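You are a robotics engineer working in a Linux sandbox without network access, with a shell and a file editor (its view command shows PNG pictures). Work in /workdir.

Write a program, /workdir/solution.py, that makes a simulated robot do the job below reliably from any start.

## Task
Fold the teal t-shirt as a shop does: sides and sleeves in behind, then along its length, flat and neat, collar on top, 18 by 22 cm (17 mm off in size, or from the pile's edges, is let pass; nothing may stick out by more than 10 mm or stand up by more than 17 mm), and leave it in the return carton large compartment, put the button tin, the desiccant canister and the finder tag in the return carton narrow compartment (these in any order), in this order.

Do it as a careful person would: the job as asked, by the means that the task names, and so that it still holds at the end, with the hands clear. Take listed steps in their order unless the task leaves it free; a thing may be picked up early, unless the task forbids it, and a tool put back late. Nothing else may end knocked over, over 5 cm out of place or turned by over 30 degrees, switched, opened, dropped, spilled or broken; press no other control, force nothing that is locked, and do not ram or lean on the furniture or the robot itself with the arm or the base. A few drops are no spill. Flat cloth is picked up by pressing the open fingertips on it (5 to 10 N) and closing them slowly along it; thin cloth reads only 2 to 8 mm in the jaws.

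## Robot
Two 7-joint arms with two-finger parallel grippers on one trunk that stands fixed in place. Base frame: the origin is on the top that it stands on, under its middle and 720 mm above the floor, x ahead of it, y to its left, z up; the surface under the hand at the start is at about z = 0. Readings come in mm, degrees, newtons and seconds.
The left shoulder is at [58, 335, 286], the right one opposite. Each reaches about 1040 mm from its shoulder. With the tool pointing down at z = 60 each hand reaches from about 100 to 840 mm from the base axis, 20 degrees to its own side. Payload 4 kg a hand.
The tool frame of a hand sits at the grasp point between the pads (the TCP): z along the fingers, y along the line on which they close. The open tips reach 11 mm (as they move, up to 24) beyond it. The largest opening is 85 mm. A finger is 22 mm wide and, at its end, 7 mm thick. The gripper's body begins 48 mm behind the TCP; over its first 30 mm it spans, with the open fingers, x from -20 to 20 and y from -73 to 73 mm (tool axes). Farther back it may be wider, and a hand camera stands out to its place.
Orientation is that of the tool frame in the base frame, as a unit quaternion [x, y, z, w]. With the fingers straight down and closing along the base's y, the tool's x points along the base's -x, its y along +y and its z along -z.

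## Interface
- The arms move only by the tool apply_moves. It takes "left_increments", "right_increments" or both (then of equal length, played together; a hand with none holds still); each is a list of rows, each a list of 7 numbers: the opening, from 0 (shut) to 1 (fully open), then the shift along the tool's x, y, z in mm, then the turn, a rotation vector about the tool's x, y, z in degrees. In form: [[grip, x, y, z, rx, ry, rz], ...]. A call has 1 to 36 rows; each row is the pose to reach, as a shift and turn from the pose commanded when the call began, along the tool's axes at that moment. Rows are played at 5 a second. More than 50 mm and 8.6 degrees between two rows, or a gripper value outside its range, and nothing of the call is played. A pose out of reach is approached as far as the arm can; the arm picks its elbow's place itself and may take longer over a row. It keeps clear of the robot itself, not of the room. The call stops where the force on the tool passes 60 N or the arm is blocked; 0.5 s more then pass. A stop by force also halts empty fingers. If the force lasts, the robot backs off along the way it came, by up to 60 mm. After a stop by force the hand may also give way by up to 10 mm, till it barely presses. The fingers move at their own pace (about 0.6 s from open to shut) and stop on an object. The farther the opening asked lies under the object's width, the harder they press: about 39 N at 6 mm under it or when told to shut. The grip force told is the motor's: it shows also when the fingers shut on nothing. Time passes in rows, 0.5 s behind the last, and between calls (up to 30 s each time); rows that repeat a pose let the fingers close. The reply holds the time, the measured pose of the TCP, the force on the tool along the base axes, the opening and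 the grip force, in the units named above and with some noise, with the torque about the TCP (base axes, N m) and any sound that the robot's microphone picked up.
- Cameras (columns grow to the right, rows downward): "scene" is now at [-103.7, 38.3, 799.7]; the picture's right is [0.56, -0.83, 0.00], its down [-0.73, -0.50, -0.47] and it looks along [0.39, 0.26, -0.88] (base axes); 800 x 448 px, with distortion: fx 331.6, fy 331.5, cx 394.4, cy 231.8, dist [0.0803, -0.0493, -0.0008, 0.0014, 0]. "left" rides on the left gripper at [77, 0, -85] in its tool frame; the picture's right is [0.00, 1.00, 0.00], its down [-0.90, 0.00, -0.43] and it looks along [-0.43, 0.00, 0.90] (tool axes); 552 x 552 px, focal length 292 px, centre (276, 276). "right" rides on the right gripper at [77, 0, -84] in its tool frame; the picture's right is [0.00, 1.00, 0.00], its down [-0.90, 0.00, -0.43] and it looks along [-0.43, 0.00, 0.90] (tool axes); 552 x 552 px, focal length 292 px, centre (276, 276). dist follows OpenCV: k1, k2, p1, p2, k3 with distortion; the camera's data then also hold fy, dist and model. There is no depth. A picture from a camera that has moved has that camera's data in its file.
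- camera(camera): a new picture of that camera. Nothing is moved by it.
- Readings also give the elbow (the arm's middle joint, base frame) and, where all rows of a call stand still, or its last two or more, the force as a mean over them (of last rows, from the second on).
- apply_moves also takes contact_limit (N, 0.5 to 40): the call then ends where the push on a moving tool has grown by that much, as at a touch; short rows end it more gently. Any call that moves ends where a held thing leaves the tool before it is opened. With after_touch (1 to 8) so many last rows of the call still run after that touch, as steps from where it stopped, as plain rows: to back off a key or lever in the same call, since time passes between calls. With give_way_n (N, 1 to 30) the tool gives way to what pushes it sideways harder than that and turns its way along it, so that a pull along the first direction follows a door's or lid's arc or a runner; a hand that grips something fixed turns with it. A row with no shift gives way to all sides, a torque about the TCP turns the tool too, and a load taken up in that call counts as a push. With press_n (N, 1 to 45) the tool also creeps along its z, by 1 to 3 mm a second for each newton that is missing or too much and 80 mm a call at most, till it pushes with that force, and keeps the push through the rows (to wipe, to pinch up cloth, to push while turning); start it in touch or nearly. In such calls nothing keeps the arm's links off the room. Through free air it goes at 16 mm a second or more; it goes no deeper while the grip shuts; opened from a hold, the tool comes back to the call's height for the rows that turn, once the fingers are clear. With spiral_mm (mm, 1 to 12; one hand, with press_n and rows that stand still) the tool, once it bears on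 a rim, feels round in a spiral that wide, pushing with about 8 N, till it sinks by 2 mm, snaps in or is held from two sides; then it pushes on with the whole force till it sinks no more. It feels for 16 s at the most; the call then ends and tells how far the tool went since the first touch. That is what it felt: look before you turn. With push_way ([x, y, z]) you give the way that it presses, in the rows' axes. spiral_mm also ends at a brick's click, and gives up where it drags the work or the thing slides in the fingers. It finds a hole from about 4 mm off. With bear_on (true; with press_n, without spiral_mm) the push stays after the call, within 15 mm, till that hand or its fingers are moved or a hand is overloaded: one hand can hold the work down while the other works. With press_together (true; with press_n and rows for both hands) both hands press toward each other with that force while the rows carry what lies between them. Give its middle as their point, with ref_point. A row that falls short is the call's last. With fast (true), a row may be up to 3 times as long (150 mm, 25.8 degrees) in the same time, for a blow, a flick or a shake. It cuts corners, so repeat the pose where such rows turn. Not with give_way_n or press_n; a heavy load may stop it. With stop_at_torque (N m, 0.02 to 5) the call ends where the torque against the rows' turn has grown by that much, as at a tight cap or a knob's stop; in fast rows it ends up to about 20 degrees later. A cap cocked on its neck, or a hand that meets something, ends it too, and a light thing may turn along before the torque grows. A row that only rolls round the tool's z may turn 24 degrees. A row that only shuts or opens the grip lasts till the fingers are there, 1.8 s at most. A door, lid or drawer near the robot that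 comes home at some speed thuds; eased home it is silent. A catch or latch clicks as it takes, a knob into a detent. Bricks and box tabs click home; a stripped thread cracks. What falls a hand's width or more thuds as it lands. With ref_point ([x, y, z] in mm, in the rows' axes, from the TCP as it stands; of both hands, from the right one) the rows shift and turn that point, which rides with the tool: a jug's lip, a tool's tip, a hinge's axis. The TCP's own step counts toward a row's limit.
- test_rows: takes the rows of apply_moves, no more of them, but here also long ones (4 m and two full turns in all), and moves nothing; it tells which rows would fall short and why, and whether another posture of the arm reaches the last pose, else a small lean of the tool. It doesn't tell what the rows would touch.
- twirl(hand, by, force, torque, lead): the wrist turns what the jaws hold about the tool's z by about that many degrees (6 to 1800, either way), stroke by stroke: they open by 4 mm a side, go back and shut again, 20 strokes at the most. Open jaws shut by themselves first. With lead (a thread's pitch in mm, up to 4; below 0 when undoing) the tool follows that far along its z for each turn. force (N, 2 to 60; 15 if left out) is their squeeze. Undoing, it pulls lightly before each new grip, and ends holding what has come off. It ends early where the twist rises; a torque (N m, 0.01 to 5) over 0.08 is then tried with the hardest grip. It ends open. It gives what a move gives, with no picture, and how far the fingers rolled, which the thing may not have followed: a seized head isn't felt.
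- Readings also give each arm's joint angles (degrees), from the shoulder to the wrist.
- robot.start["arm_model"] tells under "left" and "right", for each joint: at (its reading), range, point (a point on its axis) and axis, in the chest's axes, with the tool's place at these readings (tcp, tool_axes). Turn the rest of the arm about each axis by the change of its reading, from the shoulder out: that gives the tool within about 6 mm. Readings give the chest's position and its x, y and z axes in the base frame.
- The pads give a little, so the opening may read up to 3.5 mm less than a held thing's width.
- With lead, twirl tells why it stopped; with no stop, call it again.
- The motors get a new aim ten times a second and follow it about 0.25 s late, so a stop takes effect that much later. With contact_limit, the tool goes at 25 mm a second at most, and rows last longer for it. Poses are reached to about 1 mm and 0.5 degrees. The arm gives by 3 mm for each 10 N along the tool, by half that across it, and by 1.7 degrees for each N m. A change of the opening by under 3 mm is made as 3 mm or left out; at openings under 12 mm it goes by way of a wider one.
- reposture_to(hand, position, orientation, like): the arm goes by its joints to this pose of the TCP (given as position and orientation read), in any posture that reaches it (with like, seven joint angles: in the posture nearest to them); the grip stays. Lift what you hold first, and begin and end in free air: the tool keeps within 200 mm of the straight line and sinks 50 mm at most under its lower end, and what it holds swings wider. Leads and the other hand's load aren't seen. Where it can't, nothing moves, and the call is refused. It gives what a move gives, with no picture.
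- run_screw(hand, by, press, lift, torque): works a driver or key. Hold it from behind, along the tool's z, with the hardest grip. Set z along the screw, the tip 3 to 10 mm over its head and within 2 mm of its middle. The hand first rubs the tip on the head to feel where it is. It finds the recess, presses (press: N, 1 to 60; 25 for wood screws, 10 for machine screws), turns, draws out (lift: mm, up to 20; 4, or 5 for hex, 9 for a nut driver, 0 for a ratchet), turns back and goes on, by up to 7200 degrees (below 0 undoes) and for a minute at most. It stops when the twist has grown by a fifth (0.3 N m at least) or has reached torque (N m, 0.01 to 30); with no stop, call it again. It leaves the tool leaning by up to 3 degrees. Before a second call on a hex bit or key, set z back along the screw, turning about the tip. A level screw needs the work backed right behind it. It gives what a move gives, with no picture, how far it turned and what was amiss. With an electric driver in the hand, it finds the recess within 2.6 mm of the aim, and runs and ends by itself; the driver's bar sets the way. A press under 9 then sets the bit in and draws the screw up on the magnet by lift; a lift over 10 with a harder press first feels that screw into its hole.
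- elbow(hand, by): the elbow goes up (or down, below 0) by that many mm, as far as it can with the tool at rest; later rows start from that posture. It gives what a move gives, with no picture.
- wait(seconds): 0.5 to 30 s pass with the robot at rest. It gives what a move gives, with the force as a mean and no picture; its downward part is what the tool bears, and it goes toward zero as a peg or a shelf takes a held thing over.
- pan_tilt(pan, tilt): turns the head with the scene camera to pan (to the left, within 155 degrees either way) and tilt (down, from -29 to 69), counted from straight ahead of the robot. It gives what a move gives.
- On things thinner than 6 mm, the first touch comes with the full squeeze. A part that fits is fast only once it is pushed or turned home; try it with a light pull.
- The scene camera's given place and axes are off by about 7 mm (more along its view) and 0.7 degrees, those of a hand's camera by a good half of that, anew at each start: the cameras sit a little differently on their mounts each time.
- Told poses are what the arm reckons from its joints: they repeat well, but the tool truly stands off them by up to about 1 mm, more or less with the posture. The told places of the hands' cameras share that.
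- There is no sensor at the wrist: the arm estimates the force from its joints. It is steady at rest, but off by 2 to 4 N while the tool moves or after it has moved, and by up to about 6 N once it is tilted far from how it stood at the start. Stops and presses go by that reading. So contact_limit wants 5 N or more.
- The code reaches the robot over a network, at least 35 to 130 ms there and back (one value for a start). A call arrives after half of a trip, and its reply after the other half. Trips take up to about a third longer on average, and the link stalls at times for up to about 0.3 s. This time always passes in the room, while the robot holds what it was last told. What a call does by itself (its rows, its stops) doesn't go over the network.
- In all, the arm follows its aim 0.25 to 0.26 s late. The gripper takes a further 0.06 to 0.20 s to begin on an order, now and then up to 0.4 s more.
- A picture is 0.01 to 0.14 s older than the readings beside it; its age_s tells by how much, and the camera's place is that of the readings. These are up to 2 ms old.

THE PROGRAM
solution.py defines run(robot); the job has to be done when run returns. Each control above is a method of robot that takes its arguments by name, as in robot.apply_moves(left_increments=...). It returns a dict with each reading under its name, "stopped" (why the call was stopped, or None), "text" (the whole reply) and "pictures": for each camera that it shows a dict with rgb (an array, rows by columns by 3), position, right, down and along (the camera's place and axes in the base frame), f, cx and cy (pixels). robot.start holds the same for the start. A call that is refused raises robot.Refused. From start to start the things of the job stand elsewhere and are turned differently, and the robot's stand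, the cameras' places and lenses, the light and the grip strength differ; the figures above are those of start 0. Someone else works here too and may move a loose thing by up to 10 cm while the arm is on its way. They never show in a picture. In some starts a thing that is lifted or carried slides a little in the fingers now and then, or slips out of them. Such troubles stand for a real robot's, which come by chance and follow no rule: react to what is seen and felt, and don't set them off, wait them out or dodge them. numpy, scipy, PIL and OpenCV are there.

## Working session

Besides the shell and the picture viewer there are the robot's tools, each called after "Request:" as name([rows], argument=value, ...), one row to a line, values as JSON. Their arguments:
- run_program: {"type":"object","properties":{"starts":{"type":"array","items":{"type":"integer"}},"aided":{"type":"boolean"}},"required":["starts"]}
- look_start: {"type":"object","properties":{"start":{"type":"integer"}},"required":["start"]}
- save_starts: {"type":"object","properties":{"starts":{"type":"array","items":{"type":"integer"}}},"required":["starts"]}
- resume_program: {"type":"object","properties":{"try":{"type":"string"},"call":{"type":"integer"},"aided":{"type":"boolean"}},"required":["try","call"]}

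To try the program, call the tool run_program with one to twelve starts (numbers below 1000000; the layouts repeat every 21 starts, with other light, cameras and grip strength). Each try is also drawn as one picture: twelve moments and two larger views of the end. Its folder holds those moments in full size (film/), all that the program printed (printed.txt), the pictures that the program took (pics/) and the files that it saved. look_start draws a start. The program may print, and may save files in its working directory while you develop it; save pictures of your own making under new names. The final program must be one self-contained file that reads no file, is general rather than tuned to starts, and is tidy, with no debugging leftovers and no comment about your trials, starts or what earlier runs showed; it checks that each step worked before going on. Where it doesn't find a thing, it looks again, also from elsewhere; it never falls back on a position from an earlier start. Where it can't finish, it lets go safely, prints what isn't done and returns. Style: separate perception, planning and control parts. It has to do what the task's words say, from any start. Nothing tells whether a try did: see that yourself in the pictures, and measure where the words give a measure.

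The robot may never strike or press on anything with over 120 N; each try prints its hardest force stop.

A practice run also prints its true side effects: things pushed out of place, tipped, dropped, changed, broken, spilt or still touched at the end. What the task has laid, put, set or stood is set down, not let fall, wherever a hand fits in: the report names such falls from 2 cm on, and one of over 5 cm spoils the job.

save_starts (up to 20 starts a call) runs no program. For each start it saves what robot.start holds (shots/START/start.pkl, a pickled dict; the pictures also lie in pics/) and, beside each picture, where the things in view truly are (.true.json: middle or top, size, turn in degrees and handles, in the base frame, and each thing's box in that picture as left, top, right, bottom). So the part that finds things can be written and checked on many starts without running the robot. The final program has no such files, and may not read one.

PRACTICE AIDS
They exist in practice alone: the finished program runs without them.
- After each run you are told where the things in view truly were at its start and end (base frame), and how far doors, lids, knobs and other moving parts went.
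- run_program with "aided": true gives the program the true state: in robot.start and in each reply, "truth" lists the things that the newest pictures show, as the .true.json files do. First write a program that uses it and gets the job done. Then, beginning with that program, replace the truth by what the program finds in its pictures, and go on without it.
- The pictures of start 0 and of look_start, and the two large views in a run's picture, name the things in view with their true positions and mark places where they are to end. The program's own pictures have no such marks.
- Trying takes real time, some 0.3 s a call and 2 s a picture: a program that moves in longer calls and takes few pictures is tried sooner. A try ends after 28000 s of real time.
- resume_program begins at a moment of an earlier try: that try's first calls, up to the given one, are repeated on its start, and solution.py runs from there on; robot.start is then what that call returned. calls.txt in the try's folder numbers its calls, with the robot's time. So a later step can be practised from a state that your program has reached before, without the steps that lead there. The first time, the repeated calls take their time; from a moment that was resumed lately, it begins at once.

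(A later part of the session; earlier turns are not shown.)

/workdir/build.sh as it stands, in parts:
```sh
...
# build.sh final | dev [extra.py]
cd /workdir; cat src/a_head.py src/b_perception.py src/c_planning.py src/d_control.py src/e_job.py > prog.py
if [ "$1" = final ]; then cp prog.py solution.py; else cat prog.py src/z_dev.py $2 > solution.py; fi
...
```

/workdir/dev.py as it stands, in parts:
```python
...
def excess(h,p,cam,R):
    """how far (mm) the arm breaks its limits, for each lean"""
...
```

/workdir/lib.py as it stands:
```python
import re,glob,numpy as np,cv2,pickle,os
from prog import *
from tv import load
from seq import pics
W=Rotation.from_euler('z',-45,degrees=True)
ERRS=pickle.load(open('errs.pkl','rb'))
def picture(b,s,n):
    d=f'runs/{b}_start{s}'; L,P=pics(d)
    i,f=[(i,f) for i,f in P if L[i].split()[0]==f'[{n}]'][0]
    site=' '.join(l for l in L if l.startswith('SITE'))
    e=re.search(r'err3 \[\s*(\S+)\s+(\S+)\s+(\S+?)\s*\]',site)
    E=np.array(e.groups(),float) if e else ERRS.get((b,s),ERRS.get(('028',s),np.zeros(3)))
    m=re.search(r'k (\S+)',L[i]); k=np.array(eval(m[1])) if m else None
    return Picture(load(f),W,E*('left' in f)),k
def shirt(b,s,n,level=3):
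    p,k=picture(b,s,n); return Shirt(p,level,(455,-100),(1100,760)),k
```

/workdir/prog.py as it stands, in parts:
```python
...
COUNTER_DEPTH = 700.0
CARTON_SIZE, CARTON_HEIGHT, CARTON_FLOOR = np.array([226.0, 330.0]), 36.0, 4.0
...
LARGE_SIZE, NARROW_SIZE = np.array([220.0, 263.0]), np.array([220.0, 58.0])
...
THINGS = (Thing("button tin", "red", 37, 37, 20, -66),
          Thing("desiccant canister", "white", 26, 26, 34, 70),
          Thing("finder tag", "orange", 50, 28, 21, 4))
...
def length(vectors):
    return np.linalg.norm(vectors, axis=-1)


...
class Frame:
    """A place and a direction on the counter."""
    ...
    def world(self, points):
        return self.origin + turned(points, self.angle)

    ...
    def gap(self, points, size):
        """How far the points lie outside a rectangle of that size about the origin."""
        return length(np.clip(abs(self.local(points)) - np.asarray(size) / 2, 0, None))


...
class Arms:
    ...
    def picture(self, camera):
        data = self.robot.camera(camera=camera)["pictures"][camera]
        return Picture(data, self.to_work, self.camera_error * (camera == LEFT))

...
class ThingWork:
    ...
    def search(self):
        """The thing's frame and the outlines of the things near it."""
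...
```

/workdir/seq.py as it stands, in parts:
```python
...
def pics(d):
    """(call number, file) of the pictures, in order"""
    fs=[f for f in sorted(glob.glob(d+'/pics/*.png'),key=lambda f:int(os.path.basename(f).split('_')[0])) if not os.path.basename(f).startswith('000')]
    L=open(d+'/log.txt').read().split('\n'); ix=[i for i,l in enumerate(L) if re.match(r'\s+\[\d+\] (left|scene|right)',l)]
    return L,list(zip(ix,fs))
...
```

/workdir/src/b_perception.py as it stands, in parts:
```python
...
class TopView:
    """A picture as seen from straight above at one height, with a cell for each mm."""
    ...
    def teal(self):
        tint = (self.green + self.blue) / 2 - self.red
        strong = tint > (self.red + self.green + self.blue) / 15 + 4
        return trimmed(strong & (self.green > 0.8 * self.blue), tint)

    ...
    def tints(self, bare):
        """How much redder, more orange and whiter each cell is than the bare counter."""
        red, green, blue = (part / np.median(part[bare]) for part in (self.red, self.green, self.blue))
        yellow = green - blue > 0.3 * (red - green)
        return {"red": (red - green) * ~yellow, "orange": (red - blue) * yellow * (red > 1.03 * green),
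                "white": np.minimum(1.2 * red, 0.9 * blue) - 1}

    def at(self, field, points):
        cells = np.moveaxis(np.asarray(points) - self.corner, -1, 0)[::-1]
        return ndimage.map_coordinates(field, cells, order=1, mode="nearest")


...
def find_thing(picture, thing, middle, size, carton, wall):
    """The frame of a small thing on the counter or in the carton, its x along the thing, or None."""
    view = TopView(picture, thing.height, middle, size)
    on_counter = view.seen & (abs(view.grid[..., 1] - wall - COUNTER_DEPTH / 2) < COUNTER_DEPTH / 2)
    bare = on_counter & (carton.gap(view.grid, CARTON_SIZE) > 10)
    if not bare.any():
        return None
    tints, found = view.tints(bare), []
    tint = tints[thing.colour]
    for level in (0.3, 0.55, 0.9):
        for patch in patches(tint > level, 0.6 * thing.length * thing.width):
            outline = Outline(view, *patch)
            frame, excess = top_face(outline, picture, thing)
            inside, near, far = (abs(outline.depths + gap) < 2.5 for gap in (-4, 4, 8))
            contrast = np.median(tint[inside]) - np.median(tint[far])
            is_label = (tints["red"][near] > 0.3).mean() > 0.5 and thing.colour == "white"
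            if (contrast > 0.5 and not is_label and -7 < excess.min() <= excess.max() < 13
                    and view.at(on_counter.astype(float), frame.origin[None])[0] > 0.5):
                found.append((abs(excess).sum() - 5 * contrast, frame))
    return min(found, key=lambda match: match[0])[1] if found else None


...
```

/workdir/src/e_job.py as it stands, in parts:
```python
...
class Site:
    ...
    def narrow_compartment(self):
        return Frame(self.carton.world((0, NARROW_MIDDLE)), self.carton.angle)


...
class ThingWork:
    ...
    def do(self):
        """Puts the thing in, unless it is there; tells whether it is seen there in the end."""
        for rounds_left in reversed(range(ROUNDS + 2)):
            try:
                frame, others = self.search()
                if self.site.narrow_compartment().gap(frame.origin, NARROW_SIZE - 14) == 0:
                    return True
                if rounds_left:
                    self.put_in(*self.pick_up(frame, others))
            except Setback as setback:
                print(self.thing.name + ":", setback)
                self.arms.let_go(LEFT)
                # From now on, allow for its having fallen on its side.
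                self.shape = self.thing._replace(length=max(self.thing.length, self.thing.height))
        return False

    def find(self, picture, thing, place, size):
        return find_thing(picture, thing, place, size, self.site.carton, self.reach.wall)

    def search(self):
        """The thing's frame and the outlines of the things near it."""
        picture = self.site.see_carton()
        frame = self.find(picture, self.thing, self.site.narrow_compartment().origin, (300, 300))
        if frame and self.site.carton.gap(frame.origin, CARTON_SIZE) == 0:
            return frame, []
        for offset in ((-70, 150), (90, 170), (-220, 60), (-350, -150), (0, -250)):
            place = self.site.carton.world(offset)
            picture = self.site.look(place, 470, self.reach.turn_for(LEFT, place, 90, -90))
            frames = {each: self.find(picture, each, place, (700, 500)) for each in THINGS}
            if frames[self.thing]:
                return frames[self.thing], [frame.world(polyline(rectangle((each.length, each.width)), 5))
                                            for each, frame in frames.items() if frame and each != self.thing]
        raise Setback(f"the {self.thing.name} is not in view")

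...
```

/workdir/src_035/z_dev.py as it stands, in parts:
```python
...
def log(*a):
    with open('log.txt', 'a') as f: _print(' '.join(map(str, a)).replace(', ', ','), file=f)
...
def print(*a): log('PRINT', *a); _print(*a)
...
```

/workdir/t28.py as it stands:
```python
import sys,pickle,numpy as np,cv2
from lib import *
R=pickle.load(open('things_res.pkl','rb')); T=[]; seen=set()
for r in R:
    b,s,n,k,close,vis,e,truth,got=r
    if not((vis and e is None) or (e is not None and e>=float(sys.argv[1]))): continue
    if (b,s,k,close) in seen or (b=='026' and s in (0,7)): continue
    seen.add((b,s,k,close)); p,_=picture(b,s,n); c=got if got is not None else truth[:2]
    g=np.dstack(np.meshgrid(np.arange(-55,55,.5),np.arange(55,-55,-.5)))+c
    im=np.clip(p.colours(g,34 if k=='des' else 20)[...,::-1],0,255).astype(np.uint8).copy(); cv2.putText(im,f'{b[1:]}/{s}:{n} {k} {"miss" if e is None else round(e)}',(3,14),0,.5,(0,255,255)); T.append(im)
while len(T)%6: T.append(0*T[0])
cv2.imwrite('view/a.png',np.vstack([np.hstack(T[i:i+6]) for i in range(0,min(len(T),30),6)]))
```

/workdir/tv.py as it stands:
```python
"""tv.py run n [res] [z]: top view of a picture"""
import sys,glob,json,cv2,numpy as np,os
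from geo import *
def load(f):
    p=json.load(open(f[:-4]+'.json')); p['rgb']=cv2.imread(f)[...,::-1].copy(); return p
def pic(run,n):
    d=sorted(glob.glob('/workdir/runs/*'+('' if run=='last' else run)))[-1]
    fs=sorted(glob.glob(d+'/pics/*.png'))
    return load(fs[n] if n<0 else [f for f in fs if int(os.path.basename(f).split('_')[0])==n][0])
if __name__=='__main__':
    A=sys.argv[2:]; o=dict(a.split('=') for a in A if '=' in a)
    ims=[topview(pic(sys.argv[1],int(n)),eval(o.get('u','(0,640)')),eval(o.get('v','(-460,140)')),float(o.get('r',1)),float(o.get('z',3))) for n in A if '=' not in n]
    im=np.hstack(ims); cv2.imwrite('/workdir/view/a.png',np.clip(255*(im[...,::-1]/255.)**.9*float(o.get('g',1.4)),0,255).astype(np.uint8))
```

View /workdir/view/a.png

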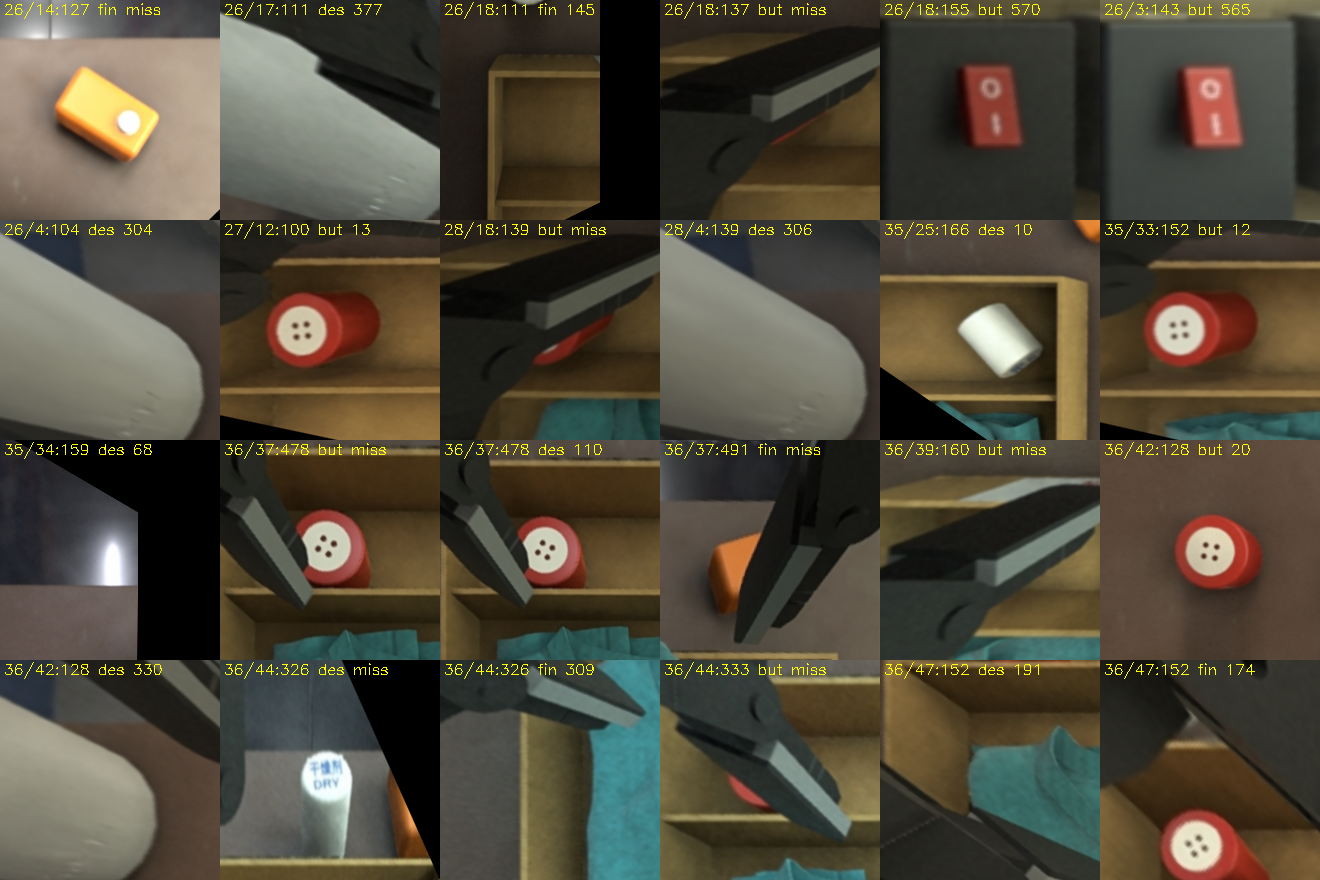

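```bash
cd /workdir && python - <<'E'
def sub(f,a,b):
    s=open(f).read(); assert s.count(a)==1,(f,a,s.count(a)); open(f,'w').write(s.replace(a,b))
B='src/b_perception.py'
sub(B,'''        """How much redder, more orange and whiter each cell is than the bare counter."""''','''        """How much redder, more orange, whiter and greyer each cell is than the bare counter."""''')
sub(B,'''(red > 1.03 * green),
                "white": np.minimum(1.2 * red, 0.9 * blue) - 1}''','''(red > 0.97 * green),
                "white": np.minimum(1.2 * red, 0.9 * blue) - 1, "grey": (0.84 * blue - red) * ~self.teal()}''')
sub(B,'''            is_label = (tints["red"][near] > 0.3).mean() > 0.5 and thing.colour == "white"
            if (contrast > 0.5 and not is_label and -7 < excess.min() <= excess.max() < 13
                    and view.at(on_counter.astype(float), frame.origin[None])[0] > 0.5):
                found.append((abs(excess).sum() - 5 * contrast, frame))''','''            stands_free = np.median(tints["grey"][far]) <= 0 and (
                thing.colour == "red" or (tints["red"][near] > 0.3).mean() < 0.4)
            if (contrast > 0.5 and stands_free and on_counter[inside].mean() > 0.7
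                    and -6 < excess.min() <= excess.max() < 13):
                found.append((abs(excess).sum() - 5 * contrast, frame))''')
sub(B,'''    on_counter = view.seen & (abs(view.grid[..., 1] - wall - COUNTER_DEPTH / 2) < COUNTER_DEPTH / 2)
''','''    on_counter = (view.seen & (abs(view.grid[..., 1] - wall - COUNTER_DEPTH / 2) < COUNTER_DEPTH / 2)
                  & (length(view.grid - picture.position[:2]) < 0.8 * picture.position[2]))
''')
E
./build.sh dev x4.py; time python t25.py v | cut -c1-130 | grep -v "'026', [07],"; rm -f view/a.png; python t28.py 9
```

```text
1386 solution.py
but far ok 205 err 1.7 5.0 missed 6 false 0
but close ok 128 err 2.1 4.4 missed 23 false 1
des far ok 205 err 2.0 5.6 missed 0 false 0
des close ok 153 err 2.3 5.6 missed 13 false 1
fin far ok 205 err 3.3 5.8 missed 0 false 0
fin close ok 94 err 2.6 4.6 missed 10 false 0
('026', 14, 127, 'fin', True, np.True_, None, [773, 206, 11], None)
('026', 18, 137, 'but', True, np.True_, None, [619, 119, 14], None)
('026', 18, 153, 'but', False, np.True_, None, [619, 119, 14], None)
('026', 18, 166, 'but', False, np.True_, None, [619, 119, 14], None)
('026', 18, 185, 'but', False, np.True_, None, [619, 119, 14], None)
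('026', 2, 127, 'but', True, np.True_, None, [620, 112, 14], None)
('026', 2, 129, 'but', True, np.True_, None, [620, 112, 14], None)
('026', 2, 142, 'des', True, np.True_, None, [757, 109, 21], None)
('026', 3, 111, 'des', True, np.True_, None, [568, 185, 17], None)
('026', 3, 141, 'but', False, np.True_, None, [617, 116, 14], None)
('026', 3, 154, 'but', False, np.True_, None, [617, 116, 14], None)
('026', 3, 167, 'but', False, np.True_, None, [617, 116, 14], None)
('026', 4, 140, 'but', True, np.True_, None, [617, 112, 14], None)
('027', 0, 121, 'but', True, np.True_, None, [619, 114, 14], None)
('027', 2, 135, 'des', True, np.True_, None, [750, 106, 21], None)
('027', 5, 169, 'des', True, np.True_, None, [759, 117, 21], None)
('027', 7, 129, 'des', True, np.True_, None, [653, 109, 21], None)
('027', 8, 119, 'but', True, np.True_, None, [614, 120, 14], None)
('028', 18, 139, 'but', True, np.True_, None, [620, 112, 14], None)
('035', 24, 124, 'des', True, np.True_, None, [568, 185, 17], None)
('035', 34, 159, 'des', True, np.False_, np.float64(66.98134068529832), [619, 199, 17], array([582., 254.]))
('036', 37, 478, 'but', True, np.True_, None, [621, 112, 14], None)
('036', 37, 478, 'des', True, np.True_, None, [532, 162, 17], None)
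('036', 37, 480, 'des', True, np.True_, None, [532, 162, 17], None)
('036', 37, 491, 'fin', True, np.True_, None, [774, 208, 11], None)
('036', 39, 160, 'but', True, np.True_, None, [619, 117, 14], None)
('036', 42, 128, 'but', True, np.True_, np.float64(19.697715603592208), [484, 124, 10], array([466., 132.]))
('036', 44, 326, 'but', True, np.True_, None, [618, 115, 14], None)
('036', 44, 326, 'des', True, np.True_, None, [739, 193, 17], None)
('036', 44, 333, 'but', True, np.True_, None, [618, 115, 14], None)
('036', 44, 347, 'but', True, np.True_, None, [618, 115, 14], None)
('036', 44, 347, 'des', True, np.True_, None, [739, 193, 17], None)
('036', 44, 375, 'but', True, np.True_, None, [618, 115, 14], None)
('036', 47, 152, 'but', True, np.True_, None, [617, 114, 14], None)
('036', 47, 152, 'des', True, np.True_, None, [579, 218, 17], None)
('036', 47, 174, 'des', True, np.True_, None, [756, 110, 21], None)
real	0m42.637s
user	1m21.180s
sys	0m2.987s
```

View /workdir/view/a.png

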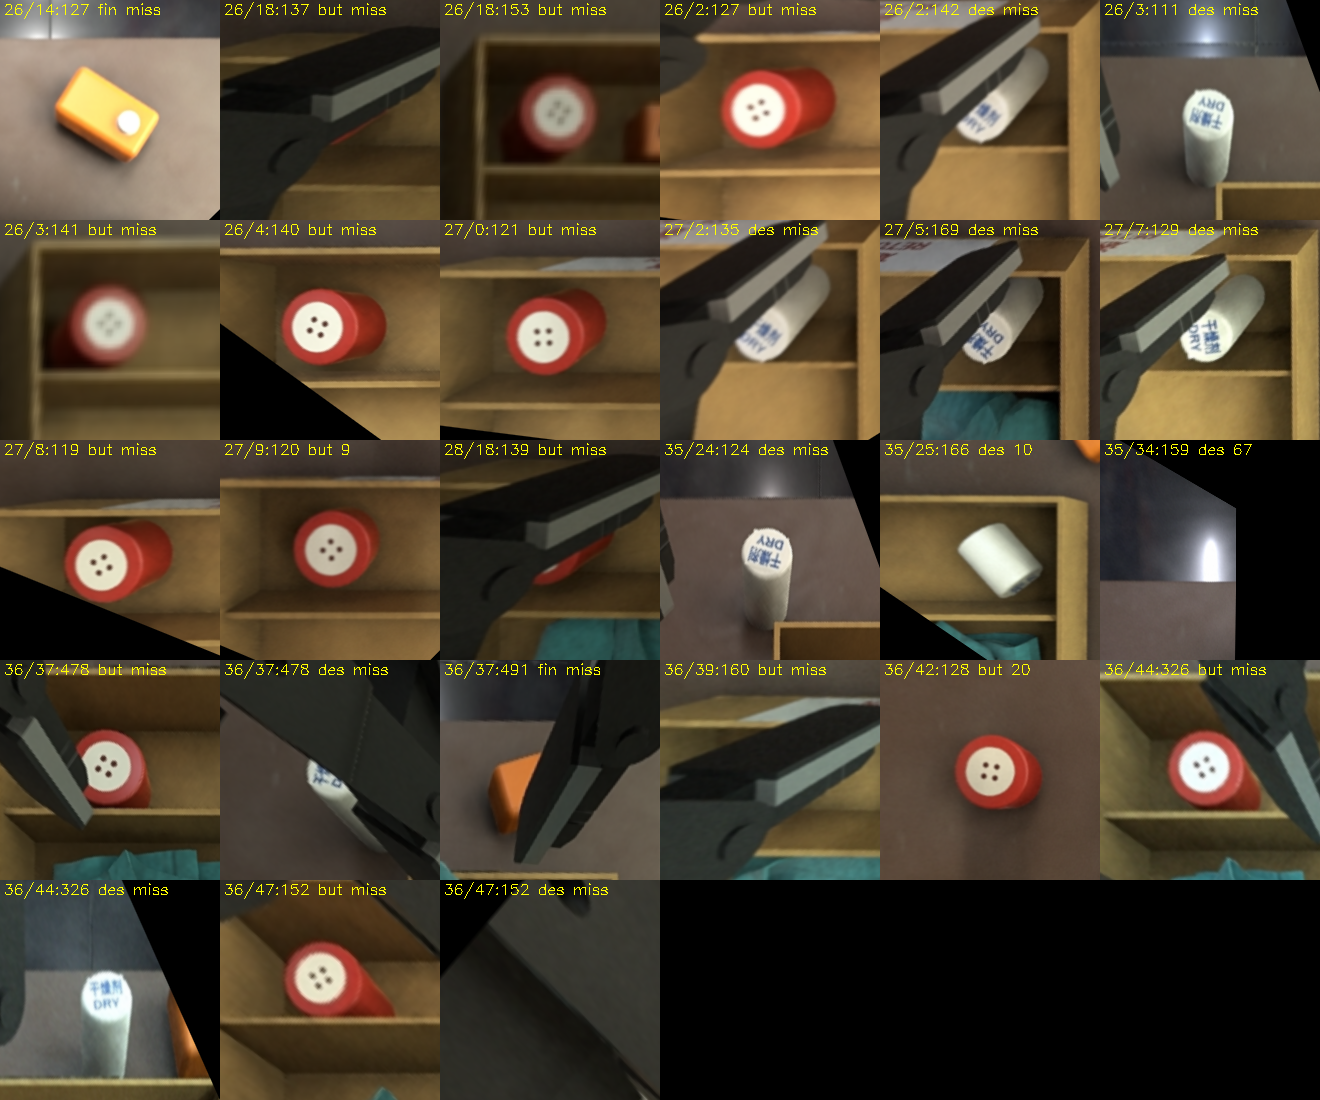

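```bash
cd /workdir && cat > t29.py <<'E'
import sys,pickle,numpy as np,cv2
from lib import *
D=pickle.load(open('things.pkl','rb'))
b,s,n,f,now,close,(wall,cu,cv,ca)=[r for r in D if r[:3]==('026',14,127)][0]
p,_=picture(b,s,n); carton=Frame((cu,cv),ca); v=TopView(p,21,(773,206),(300,300))
on=(v.seen & (abs(v.grid[..., 1] - wall - 350) < 350) & (length(v.grid - p.position[:2]) < 0.8 * p.position[2])); bare=on&(carton.gap(v.grid, CARTON_SIZE) > 10)
print([np.median(x[bare]) for x in (v.red,v.green,v.blue)],v.red[150,145],v.green[150,145],v.blue[150,145]); T=v.tints(bare); print({k:round(float(x[150,145]),2) for k,x in T.items()})
cv2.imwrite('view/a.png',np.hstack([np.clip(x*200,0,255) for x in T.values()]).astype(np.uint8)[::-1])
sites={(r[0],r[1]):r[6] for r in D}
for (b,s),(wall,cu,cv,ca) in sites.items():
    if b<'035': continue
    L,P=pics(f'runs/{b}_start{s}'); carton=Frame((cu,cv),ca); out=''
    for i,f in P:
        pv=[x for x in L[:i] if x.startswith('[') and 'swing' not in x][-1]
        if 'see_carton' not in pv or 'left' not in f: continue
        p,_=picture(b,s,int(L[i].split()[0][1:-1])); o=''
        for t in THINGS:
            fr=find_thing(p,t,carton.world((0,133)),(300,300),carton,wall)
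            if fr and carton.gap(fr.origin,CARTON_SIZE)==0: o+=t.name[0] if Frame(carton.world((0,133)),ca).gap(fr.origin,NARROW_SIZE-14)==0 else t.name[0].upper()
        out+=' '+(o or '-')
    print(s,out)
E
python t29.py
```

```text
[np.float32(160.90326), np.float32(142.53699), np.float32(125.13331)] 254.99974 236.15204 127.31665
{'red': -0.0, 'orange': 0.0, 'white': -0.08, 'grey': -0.73}
24  - - - - - b b bd bd bdf
25  - - - - - b b b bd bd bdf
30  - - - - - b b bd bd bdf
31  - - - - - b b bd bd bdf
32  - - - - - b b bd bd bdf
33  - - - - - b b bd bd bdf
34  - - - - - b b bd bd bdf
35  - - - - - b b bd bd bdf
36  - - - - - b b bd bd bdf bdf bdf bdf bdf
37  - - - - - - - - b b - bD bD bF bF bF bF bF
38  - - - - - b b bd bd bdf bdf bdf bdf bdf
39  - - - - - b b bd bd bdf bdf bdf bdf bdf
40  - - - - - b b bd bd bdf bdf bdf bdf bdf
41  - - - - - b b bd bd bdf bdf bdf bdf bdf
42  - - - - - b b bd bd bdf bdf bdf bdf bdf
43  - - - - - b b bd bd bdf bdf bdf bdf bdf
44  - - - - - - - - - b b b b b b b bf bf bf bdf bdf bdf
47  - - - - - - b b b bd bd bdf bdf bdf bdf bdf
48  - - - - - - - - b b bd bd bdf bdf bdf bdf bdf
```

```bash
cd /workdir && python - <<'E'
def sub(f,a,b):
    s=open(f).read(); assert s.count(a)==1,(f,a,s.count(a)); open(f,'w').write(s.replace(a,b))
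sub('src/b_perception.py','red > 0.97 * green','red > 0.93 * green')
sub('src/e_job.py','''        if frame and self.site.carton.gap(frame.origin, CARTON_SIZE) == 0:
            return frame, []''','''        if frame and self.is_in(frame):
            return frame, []''')
sub('src/e_job.py','''                if self.site.narrow_compartment().gap(frame.origin, NARROW_SIZE - 14) == 0:
''','''                if self.is_in(frame):
''')
sub('src/e_job.py','''    def find(self, picture, thing, place, size):''','''    def is_in(self, frame):
        return self.site.narrow_compartment().gap(frame.origin, NARROW_SIZE - 14) == 0

    def find(self, picture, thing, place, size):''')
E
./build.sh dev x4.py; python t25.py; cat sv.py; grep "BODY\|PRINT\|SITE" runs/036_start49/log.txt | cut -c1-150
```

```text
1389 solution.py
but far ok 205 err 1.7 5.0 missed 6 false 0
but close ok 128 err 2.1 4.4 missed 23 false 1
des far ok 205 err 2.0 5.6 missed 0 false 0
des close ok 153 err 2.3 5.6 missed 13 false 1
fin far ok 205 err 3.3 5.8 missed 0 false 0
fin close ok 95 err 2.6 4.6 missed 9 false 0
"""sv.py batch start [a= n= k=]: the surveys of one run with the step that followed and the first pinch"""
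import sys,re,cv2,numpy as np,prog as S
from lib import *
o=dict(a.split('=') for a in sys.argv[3:]); b,s=sys.argv[1],int(sys.argv[2]); L,P=pics(f'runs/{b}_start{s}'); T=[]; r=float(o.get('r',1.7))
for i,f in P:
    if 'left' not in f or not L[i+1].startswith('BODY'): continue
    n=int(L[i].split()[0][1:-1]); p,k=picture(b,s,n); g=np.dstack(np.meshgrid(np.arange(-30,720,r),np.arange(160,-470,-r)))
    im=p.colours(g,3)[...,::-1]; im=np.clip(im*110/np.median(im[...,1]),0,255).astype(np.uint8).copy(); px=lambda q:(int((q[0]+30)/r),int((160-q[1])/r))
    if k is not None:
        for j,q in enumerate(k): cv2.circle(im,px(q),4,(0,0,255) if j<2 else (255,255,255),1)
    j=i+2
    while j<len(L) and not L[j].startswith('BODY') and 'look<survey' not in L[j]: j+=1
    nx=L[i+2:j]; m=re.search(r'lay_by_\w+|draw_out|pull_out|fold_\w+|fetch_back|too near',' '.join(nx))
    for h,c in (('L',(0,255,255)),('R',(255,0,255))):
        q=[x for l in nx if 'pinch<' in l for x in re.findall(h+r'(\[[-\d,]+\]) t\S+ l\S+ w(\S+)',l) if eval(x[0])[2]<15 and float(x[1])<12]
        if q: cv2.drawMarker(im,px(eval(q[0][0])),c,cv2.MARKER_CROSS,12,2)
    cv2.putText(im,f"{s}:{n} {m[0] if m else ''}",(3,14),0,.5,(0,255,255)); T.append(im)
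T=T[int(o.get('a',0)):int(o.get('n',12))]; k=int(o.get('k',4))
while len(T)%k: T.append(0*T[0])
cv2.imwrite('view/a.png',np.vstack([np.hstack(T[i:i+k]) for i in range(0,len(T),k)]))
SITE wall -444.0 carton [584.2 -22.4] -0.4 err3 [5.4 5.4 3.8] frame -45.5
BODY [74. 68.] 54.8 miss 90.7 worst 184 area 35 span 222
BODY [144. -99.] 27.1 miss 40.0 worst 121 area 88 span 443
BODY [297.  43.] -0.5 miss 3.6 worst 10 area 144 span 494
BODY [298.  12.] -1.7 miss 3.7 worst 11 area 145 span 490
BODY [264.  18.] 1.5 miss 3.0 worst 8 area 146 span 489
BODY [269.  56.] -1.5 miss 2.7 worst 7 area 146 span 491
PRINT t-shirt: stopped in row 8 (right hand): the held thing left the tool; the commanded pose is now the measured one
BODY [218.  57.] 1.2 miss 23.3 worst 46 area 108 span 343
PRINT t-shirt: the left hand has no hold of the t-shirt
BODY [209.  58.] 2.5 miss 23.3 worst 44 area 108 span 334
BODY [250.  57.] -1.2 miss 12.4 worst 48 area 126 span 457
BODY [226.  -2.] 5.4 miss 3.2 worst 16 area 143 span 479
BODY [262.   7.] 1.9 miss 1.9 worst 8 area 146 span 484
BODY [267.  54.] -0.5 miss 2.0 worst 8 area 146 span 481
PRINT t-shirt: the left hand has no hold of the t-shirt
BODY [261.  54.] 2.0 miss 42.6 worst 75 area 76 span 188
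BODY [240. -12.] 2.6 miss 57.1 worst 148 area 81 span 398
BODY [207. -30.] 4.3 miss 63.7 worst 169 area 62 span 390
BODY [133. -72.] 26.9 miss 27.6 worst 103 area 105 span 437
PRINT t-shirt: the fingers would come too near to the carton
BODY [ 204. -135.] 38.3 miss 72.1 worst 220 area 58 span 447
BODY [372. -23.] -55.6 miss 69.4 worst 123 area 49 span 187
PRINT t-shirt: the fingers would come too near to the carton
BODY [360. -88.] -31.2 miss 70.9 worst 150 area 51 span 257
PRINT t-shirt: the fingers would come too near to the carton
BODY [ 331. -113.] -33.7 miss 63.4 worst 150 area 53 span 274
BODY [148. -65.] 15.6 miss 80.5 worst 216 area 46 span 402
BODY [309.  50.] -3.7 miss 23.9 worst 77 area 122 span 488
BODY [278.  45.] 14.8 miss 25.4 worst 85 area 106 span 375
BODY [267.  11.] -7.3 miss 57.7 worst 136 area 75 span 404
BODY [249.  45.] -3.9 miss 7.6 worst 32 area 136 span 476
BODY [235.  10.] 4.1 miss 6.1 worst 18 area 139 span 474
BODY [265.   7.] 1.2 miss 5.0 worst 17 area 141 span 479
BODY [269.  54.] 0.0 miss 4.2 worst 12 area 142 span 481
PRINT t-shirt: the t-shirt would not lie flat
PRINT stopped: the t-shirt could not be folded
PRINT not done: teal t-shirt,button tin,desiccant canister,finder tag
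```

```bash
cd /workdir && rm -f view/a.png; python sv.py 036 49 a=0 n=16 k=4 r=2.1; grep -n "fold_side\|fold_length\|PRINT" runs/036_start49/log.txt | cut -c1-250 | head -50
```

```text
97:[89 842 t=165.2] pinch<fold_side 13 L[421,40,122] t-91 l[0,15] w37.2 F[0,0,-1] | R[511,-266,118] t89 l[3,0] w36.0 F[0,0,0] 
98:[90 848 t=166.8] pinch<fold_side 5 L[421,40,4] t-91 l[0,15] w37.2 F[2,1,7] | R[512,-266,2] t89 l[0,0] w36.0 F[-2,0,3] 
99:[91 862 t=168.1] pinch<fold_side 4 L[403,40,4] t-91 l[0,15] w2.9 F[2,3,5] | R[495,-266,2] t89 l[0,0] w2.9 F[0,1,3] 
100:[92 902 t=172.4] draw<fold_side 17 L[305,41,10] t-87 l[30,15] w2.9 F[1,1,2] | R[201,-261,10] t88 l[6,-9] w2.9 F[-1,0,-1] 
101:[93 914 t=173.9] release<fold_side 5 L[305,42,105] t-87 l[30,15] w29.6 F[-2,1,-2] | R[201,-261,105] t88 l[6,-9] w30.0 F[-1,1,0] 
111:[103 930 t=186.2] pinch<fold_side 13 L[114,44,126] t-94 l[-15,21] w37.2 F[1,3,0] | R[21,-258,125] t89 l[0,-27] w36.0 F[-2,0,0] 
112:[104 936 t=187.7] pinch<fold_side 5 L[114,44,9] t-94 l[-15,21] w38.4 F[1,2,5] | R[21,-258,6] t89 l[0,-27] w36.0 F[-4,1,6] 
113:[105 950 t=189.1] pinch<fold_side 4 L[131,44,5] t-94 l[-15,21] w1.6 F[-2,0,8] | R[39,-258,6] t89 l[0,-27] w0.8 F[-5,-1,4] 
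114:[106 973 t=191.5] draw<fold_side 19 L[161,44,38] t-91 l[-2,16] w0.8 F[0,0,0] | R[121,-260,96] t89 l[-9,0] w0.0 F[-1,0,-2] stopped in row 8 (right hand): the held thing left the tool; the commanded pose is now the
115:PRINT t-shirt: stopped in row 8 (right hand): the held thing left the tool; the commanded pose is now the measured one
135:PRINT t-shirt: the left hand has no hold of the t-shirt
211:[195 1648 t=338.5] pinch<fold_side 13 L[425,41,122] t-90 l[0,15] w37.6 F[-1,2,0] | R[505,-264,119] t90 l[3,0] w36.0 F[-1,-1,0] 
212:[196 1653 t=340.1] pinch<fold_side 5 L[424,40,4] t-90 l[0,15] w37.6 F[1,3,6] | R[506,-264,2] t90 l[0,0] w36.0 F[0,0,3] 
213:[197 1667 t=341.5] pinch<fold_side 4 L[406,40,4] t-90 l[0,15] w2.3 F[1,1,4] | R[487,-264,2] t90 l[0,0] w2.9 F[1,1,3] 
214:[198 1726 t=345.5] draw<fold_side 17 L[300,40,10] t-86 l[30,15] w2.3 F[0,3,3] | R[215,-263,10] t90 l[6,0] w2.9 F[-2,2,0] 
215:[199 1747 t=347.2] release<fold_side 5 L[300,40,105] t-86 l[30,15] w29.6 F[1,1,0] | R[214,-263,105] t90 l[6,0] w30.0 F[-1,-1,-2] 
225:[209 1764 t=359.4] pinch<fold_side 13 L[112,40,128] t-94 l[-15,27] w37.2 F[1,2,2] | R[25,-263,125] t90 l[0,-27] w36.0 F[-3,1,0] 
226:[210 1769 t=361.0] pinch<fold_side 5 L[113,40,10] t-94 l[-15,27] w38.4 F[1,2,7] | R[25,-264,6] t90 l[0,-27] w36.0 F[-4,-2,6] 
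227:[211 1785 t=362.9] pinch<fold_side 4 L[130,40,7] t-94 l[-16,27] w0.8 F[-1,0,8] | R[44,-263,6] t90 l[0,-27] w2.0 F[-5,-2,4] 
228:[212 1829 t=367.5] draw<fold_side 19 L[232,40,10] t-94 l[-33,15] w0.4 F[1,2,0] | R[320,-263,10] t90 l[-25,0] w1.6 F[0,0,-1] 
229:PRINT t-shirt: the left hand has no hold of the t-shirt
327:PRINT t-shirt: the fingers would come too near to the carton
374:PRINT t-shirt: the fingers would come too near to the carton
397:PRINT t-shirt: the fingers would come too near to the carton
571:PRINT t-shirt: the t-shirt would not lie flat
576:PRINT stopped: the t-shirt could not be folded
577:PRINT not done: teal t-shirt,button tin,desiccant canister,finder tag
```

View /workdir/view/a.png

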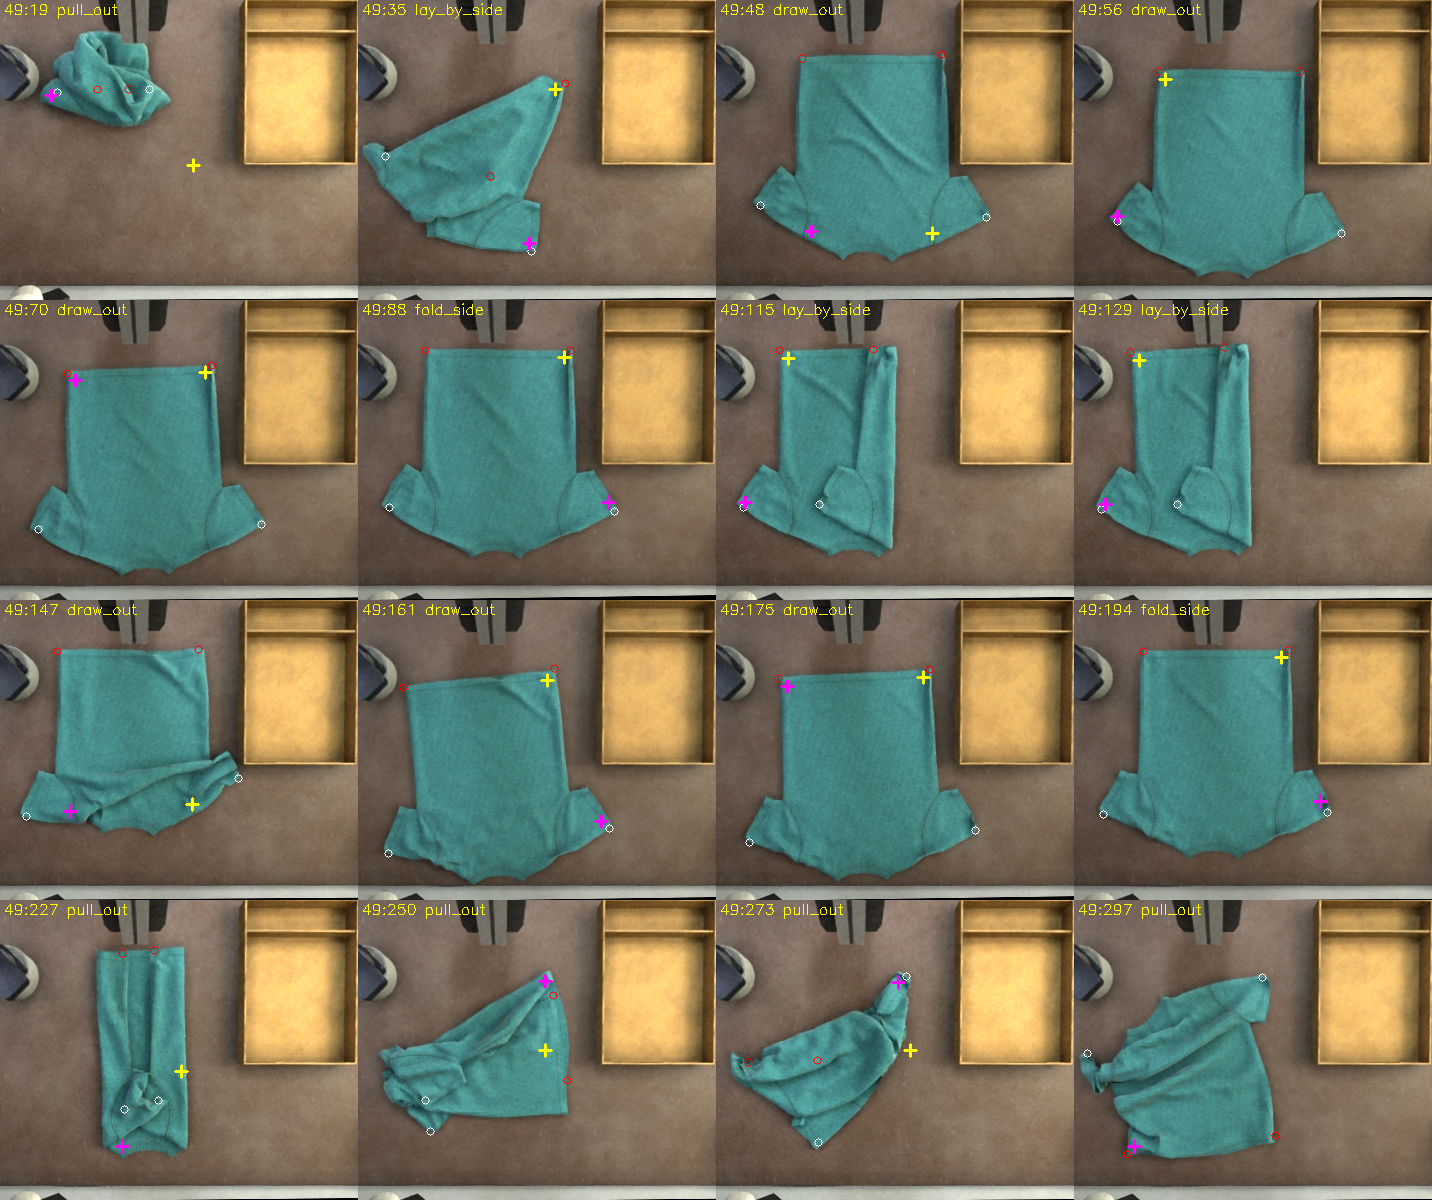

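```bash
cd /workdir && cat > t30.py <<'E'
import glob,re,sys,numpy as np,collections
rows=collections.defaultdict(list)
for d in sorted(glob.glob('runs/03[56]_*'))+sorted(glob.glob('runs/028_*')):
    L=[l for l in open(d+'/log.txt').read().split('\n') if l.startswith('[')]
    for i,l in enumerate(L):
        m=re.search(r'pinch<(\w+)',l)
        if not m or i+1>=len(L) or 'pinch<' in L[i+1]: continue
        for h in 'LR':
            f=lambda l:re.search(h+r'(\[[-\d,]+\]) t(\S+) l(\S+) w(\S+) F(\S+)',l).groups()
            p,t,ln,w,F=f(l); p0,_,_,w0,F0=f(L[i-1]); p=eval(p)
            if p[2]>16 or float(w0)<15: continue
            t=float(t); ln=np.array(eval(ln)); x=np.array([np.cos(np.radians(t)),np.sin(np.radians(t))]); y=np.array([-x[1],x[0]])
            rows[m[1],h].append((d[5:],p,round(t),round(ln@x),round(ln@y),float(w),float(f(L[i+1])[3]),eval(F0)[2],eval(F)[2]))
for k,R in sorted(rows.items()):
    for lo,hi in ((0,8),(8,16),(16,23),(23,90)):
        Q=[r for r in R if lo<=abs(r[3])<hi]
        if Q: print(k,'xlean',lo,hi,'n',len(Q),'w',np.percentile([r[5] for r in Q],[0,10,50,90]).round(1),'after',np.percentile([r[6] for r in Q],[0,10,50]).round(1),'Fz',np.median([r[7] for r in Q]),np.median([r[8] for r in Q]),'ylean',np.median([abs(r[4]) for r in Q]))
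print()
for k,R in sorted(rows.items()):
    for r in R:
        if min(r[5],r[6])<1.7: print(k,*r)
E
python t30.py
```

```text
('carry', 'L') xlean 0 8 n 24 w [6.4 6.8 8.  8.6] after [0.  4.7 6.8] Fz 8.0 14.0 ylean 18.0
('carry', 'L') xlean 8 16 n 5 w [5.6 5.8 6.7 7.2] after [2.7 3.4 4.4] Fz 12.0 19.0 ylean 1.0
('carry', 'R') xlean 0 8 n 22 w [6.  6.8 8.2 9.2] after [4.8 6.  7.1] Fz 8.0 15.0 ylean 18.0
('carry', 'R') xlean 8 16 n 7 w [2.  2.2 5.1 8.4] after [0.  1.2 3.1] Fz 10.0 10.0 ylean 0.0
('draw_out', 'L') xlean 0 8 n 101 w [1.2 2.  2.4 3. ] after [1.2 2.  2.4] Fz 5.0 4.0 ylean 0.0
('draw_out', 'L') xlean 8 16 n 87 w [1.2 2.  2.3 2.8] after [1.2 2.  2.3] Fz 6.0 5.0 ylean 0.0
('draw_out', 'L') xlean 23 90 n 2 w [2.  2.1 2.4 2.8] after [2.  2.1 2.4] Fz 6.5 5.5 ylean 7.0
('draw_out', 'R') xlean 0 8 n 179 w [0.8 2.  2.4 2.9] after [0.8 2.  2.3] Fz 6.0 5.0 ylean 0.0
('draw_out', 'R') xlean 8 16 n 11 w [2.  2.  2.1 2.4] after [2.  2.  2.1] Fz 8.0 5.0 ylean 3.0
('draw_out', 'R') xlean 23 90 n 7 w [1.2 1.3 2.  2.6] after [0.8 1.2 2. ] Fz 4.0 2.0 ylean 1.0
('fetch_back', 'L') xlean 0 8 n 3 w [4.  4.2 4.8 7.4] after [3.6 3.7 4. ] Fz 13.0 11.0 ylean 0.0
('fold_length', 'L') xlean 23 90 n 29 w [2.  2.7 3.2 3.9] after [2.  2.6 3.2] Fz 10.0 11.0 ylean 0.0
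('fold_length', 'R') xlean 8 16 n 26 w [2.9 3.2 4.4 7.4] after [2.9 3.2 3.6] Fz 3.5 4.0 ylean 2.0
('fold_length', 'R') xlean 16 23 n 3 w [3.2 3.3 3.6 3.9] after [3.2 3.3 3.6] Fz 5.0 5.0 ylean 0.0
('fold_side', 'L') xlean 8 16 n 44 w [2.  2.3 2.4 2.9] after [2.  2.3 2.4] Fz 6.0 5.0 ylean 0.0
('fold_side', 'L') xlean 16 23 n 22 w [1.6 2.2 2.4 2.9] after [0.8 2.  2.4] Fz 7.0 5.0 ylean 0.0
('fold_side', 'L') xlean 23 90 n 1 w [0.8 0.8 0.8 0.8] after [0.4 0.4 0.4] Fz 7.0 8.0 ylean 18.0
('fold_side', 'R') xlean 0 8 n 34 w [1.2 1.9 2.3 2.7] after [0.  1.9 2.2] Fz 5.0 3.0 ylean 6.0
('fold_side', 'R') xlean 8 16 n 1 w [2.8 2.8 2.8 2.8] after [2.8 2.8 2.8] Fz 8.0 5.0 ylean 5.0
('fold_side', 'R') xlean 16 23 n 15 w [1.9 1.9 2.  2.4] after [1.9 1.9 2. ] Fz 6.0 4.0 ylean 0.0
('fold_side', 'R') xlean 23 90 n 17 w [0.8 2.  2.3 2.8] after [0.  1.8 2.3] Fz 6.0 5.0 ylean 0.0
('lay_by_side', 'L') xlean 0 8 n 41 w [1.6 2.  2.4 2.8] after [1.6 2.  2.3] Fz 7.0 6.0 ylean 0.0
('lay_by_side', 'L') xlean 8 16 n 3 w [2.3 2.3 2.3 3. ] after [2.  2.1 2.3] Fz 8.0 5.0 ylean 0.0
('lay_by_side', 'L') xlean 16 23 n 6 w [0.  1.2 2.6 3. ] after [2.3 2.3 2.9] Fz 5.0 5.5 ylean 1.0
('lay_by_side', 'L') xlean 23 90 n 2 w [2.  2.  2.2 2.3] after [2.  2.  2.2] Fz 7.0 6.5 ylean 9.0
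('lay_by_side', 'R') xlean 0 8 n 44 w [1.9 1.9 2.  2.7] after [1.9 1.9 2. ] Fz 3.0 2.5 ylean 1.0
('lay_by_side', 'R') xlean 8 16 n 1 w [2.1 2.1 2.1 2.1] after [2.1 2.1 2.1] Fz 0.0 3.0 ylean 0.0
('lay_by_side', 'R') xlean 16 23 n 2 w [2.  2.1 2.4 2.8] after [2.  2.1 2.4] Fz 8.0 7.0 ylean 1.5
('lay_by_side', 'R') xlean 23 90 n 5 w [1.5 1.7 2.  2.1] after [1.5 1.7 2. ] Fz 6.0 3.0 ylean 1.0
('pull_out', 'L') xlean 0 8 n 69 w [1.6 2.  2.3 2.9] after [1.6 2.  2.3] Fz 8.0 7.0 ylean 0.0
('pull_out', 'L') xlean 8 16 n 1 w [2.4 2.4 2.4 2.4] after [2.4 2.4 2.4] Fz 8.0 6.0 ylean 1.0
('pull_out', 'R') xlean 0 8 n 60 w [3.2 3.6 6.4 7.9] after [2.9 3.6 5.2] Fz 5.0 4.0 ylean 0.0
('pull_out', 'R') xlean 8 16 n 8 w [3.2 3.8 6.6 8. ] after [2.9 3.4 6.4] Fz 4.0 3.5 ylean 1.0
('pull_out', 'R') xlean 16 23 n 1 w [7.6 7.6 7.6 7.6] after [6.8 6.8 6.8] Fz 4.0 3.0 ylean 0.0
('pull_out', 'R') xlean 23 90 n 4 w [5.6 6.  7.2 7.6] after [4.8 4.9 5.8] Fz 3.5 3.5 ylean 1.0

('carry', 'L') 028_start20 [372, -185, 7] 2 -7 0 7.1 0.0 12 14
('carry', 'R') 028_start14 [261, -177, 8] 2 12 1 8.4 0.0 8 8
('draw_out', 'L') 036_start39 [477, -331, 3] 18 -9 0 1.2 1.2 5 2
('draw_out', 'L') 036_start44 [207, -9, 3] -89 -12 0 1.6 1.6 6 4
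('draw_out', 'L') 036_start47 [452, 1, 2] -89 -3 0 1.2 1.2 4 4
('draw_out', 'R') 035_start25 [225, -327, 2] -21 0 0 1.5 1.5 7 6
('draw_out', 'R') 036_start36 [226, -323, 2] -20 0 0 1.6 1.6 5 3
('draw_out', 'R') 036_start47 [223, -316, 2] -21 0 0 1.6 1.6 6 6
('draw_out', 'R') 036_start48 [229, -276, 3] -21 0 0 0.8 0.8 8 8
('draw_out', 'R') 036_start49 [62, -294, 6] 89 -24 3 1.2 0.8 8 4
('draw_out', 'R') 028_start19 [528, -284, 2] 88 0 -6 1.2 0.9 4 4
('draw_out', 'R') 028_start7 [70, -302, 7] 90 -33 -1 1.4 1.4 4 3
('fold_side', 'L') 036_start49 [131, 44, 5] -94 -20 -16 1.6 0.8 5 8
('fold_side', 'L') 036_start49 [130, 40, 7] -94 -26 -18 0.8 0.4 7 8
('fold_side', 'R') 036_start37 [542, -255, 2] 91 0 -9 1.2 0.0 7 3
('fold_side', 'R') 036_start49 [39, -258, 6] 89 -27 0 0.8 0.0 6 4
('fold_side', 'R') 036_start49 [44, -263, 6] 90 -27 0 2.0 1.6 6 4
('fold_side', 'R') 028_start1 [550, -248, 3] 93 0 -9 1.6 1.2 4 3
('lay_by_side', 'L') 036_start39 [451, -22, 2] -108 0 0 1.6 1.6 7 6
('lay_by_side', 'L') 036_start44 [459, -34, 2] -112 0 0 1.6 1.6 7 7
('lay_by_side', 'L') 036_start49 [137, 37, 6] -96 -22 -20 0.0 34.1 4 6
('lay_by_side', 'R') 036_start48 [44, -276, 6] 93 -27 3 1.5 1.5 8 6
('pull_out', 'L') 036_start37 [362, -160, 5] -67 0 0 1.6 1.6 15 14
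```

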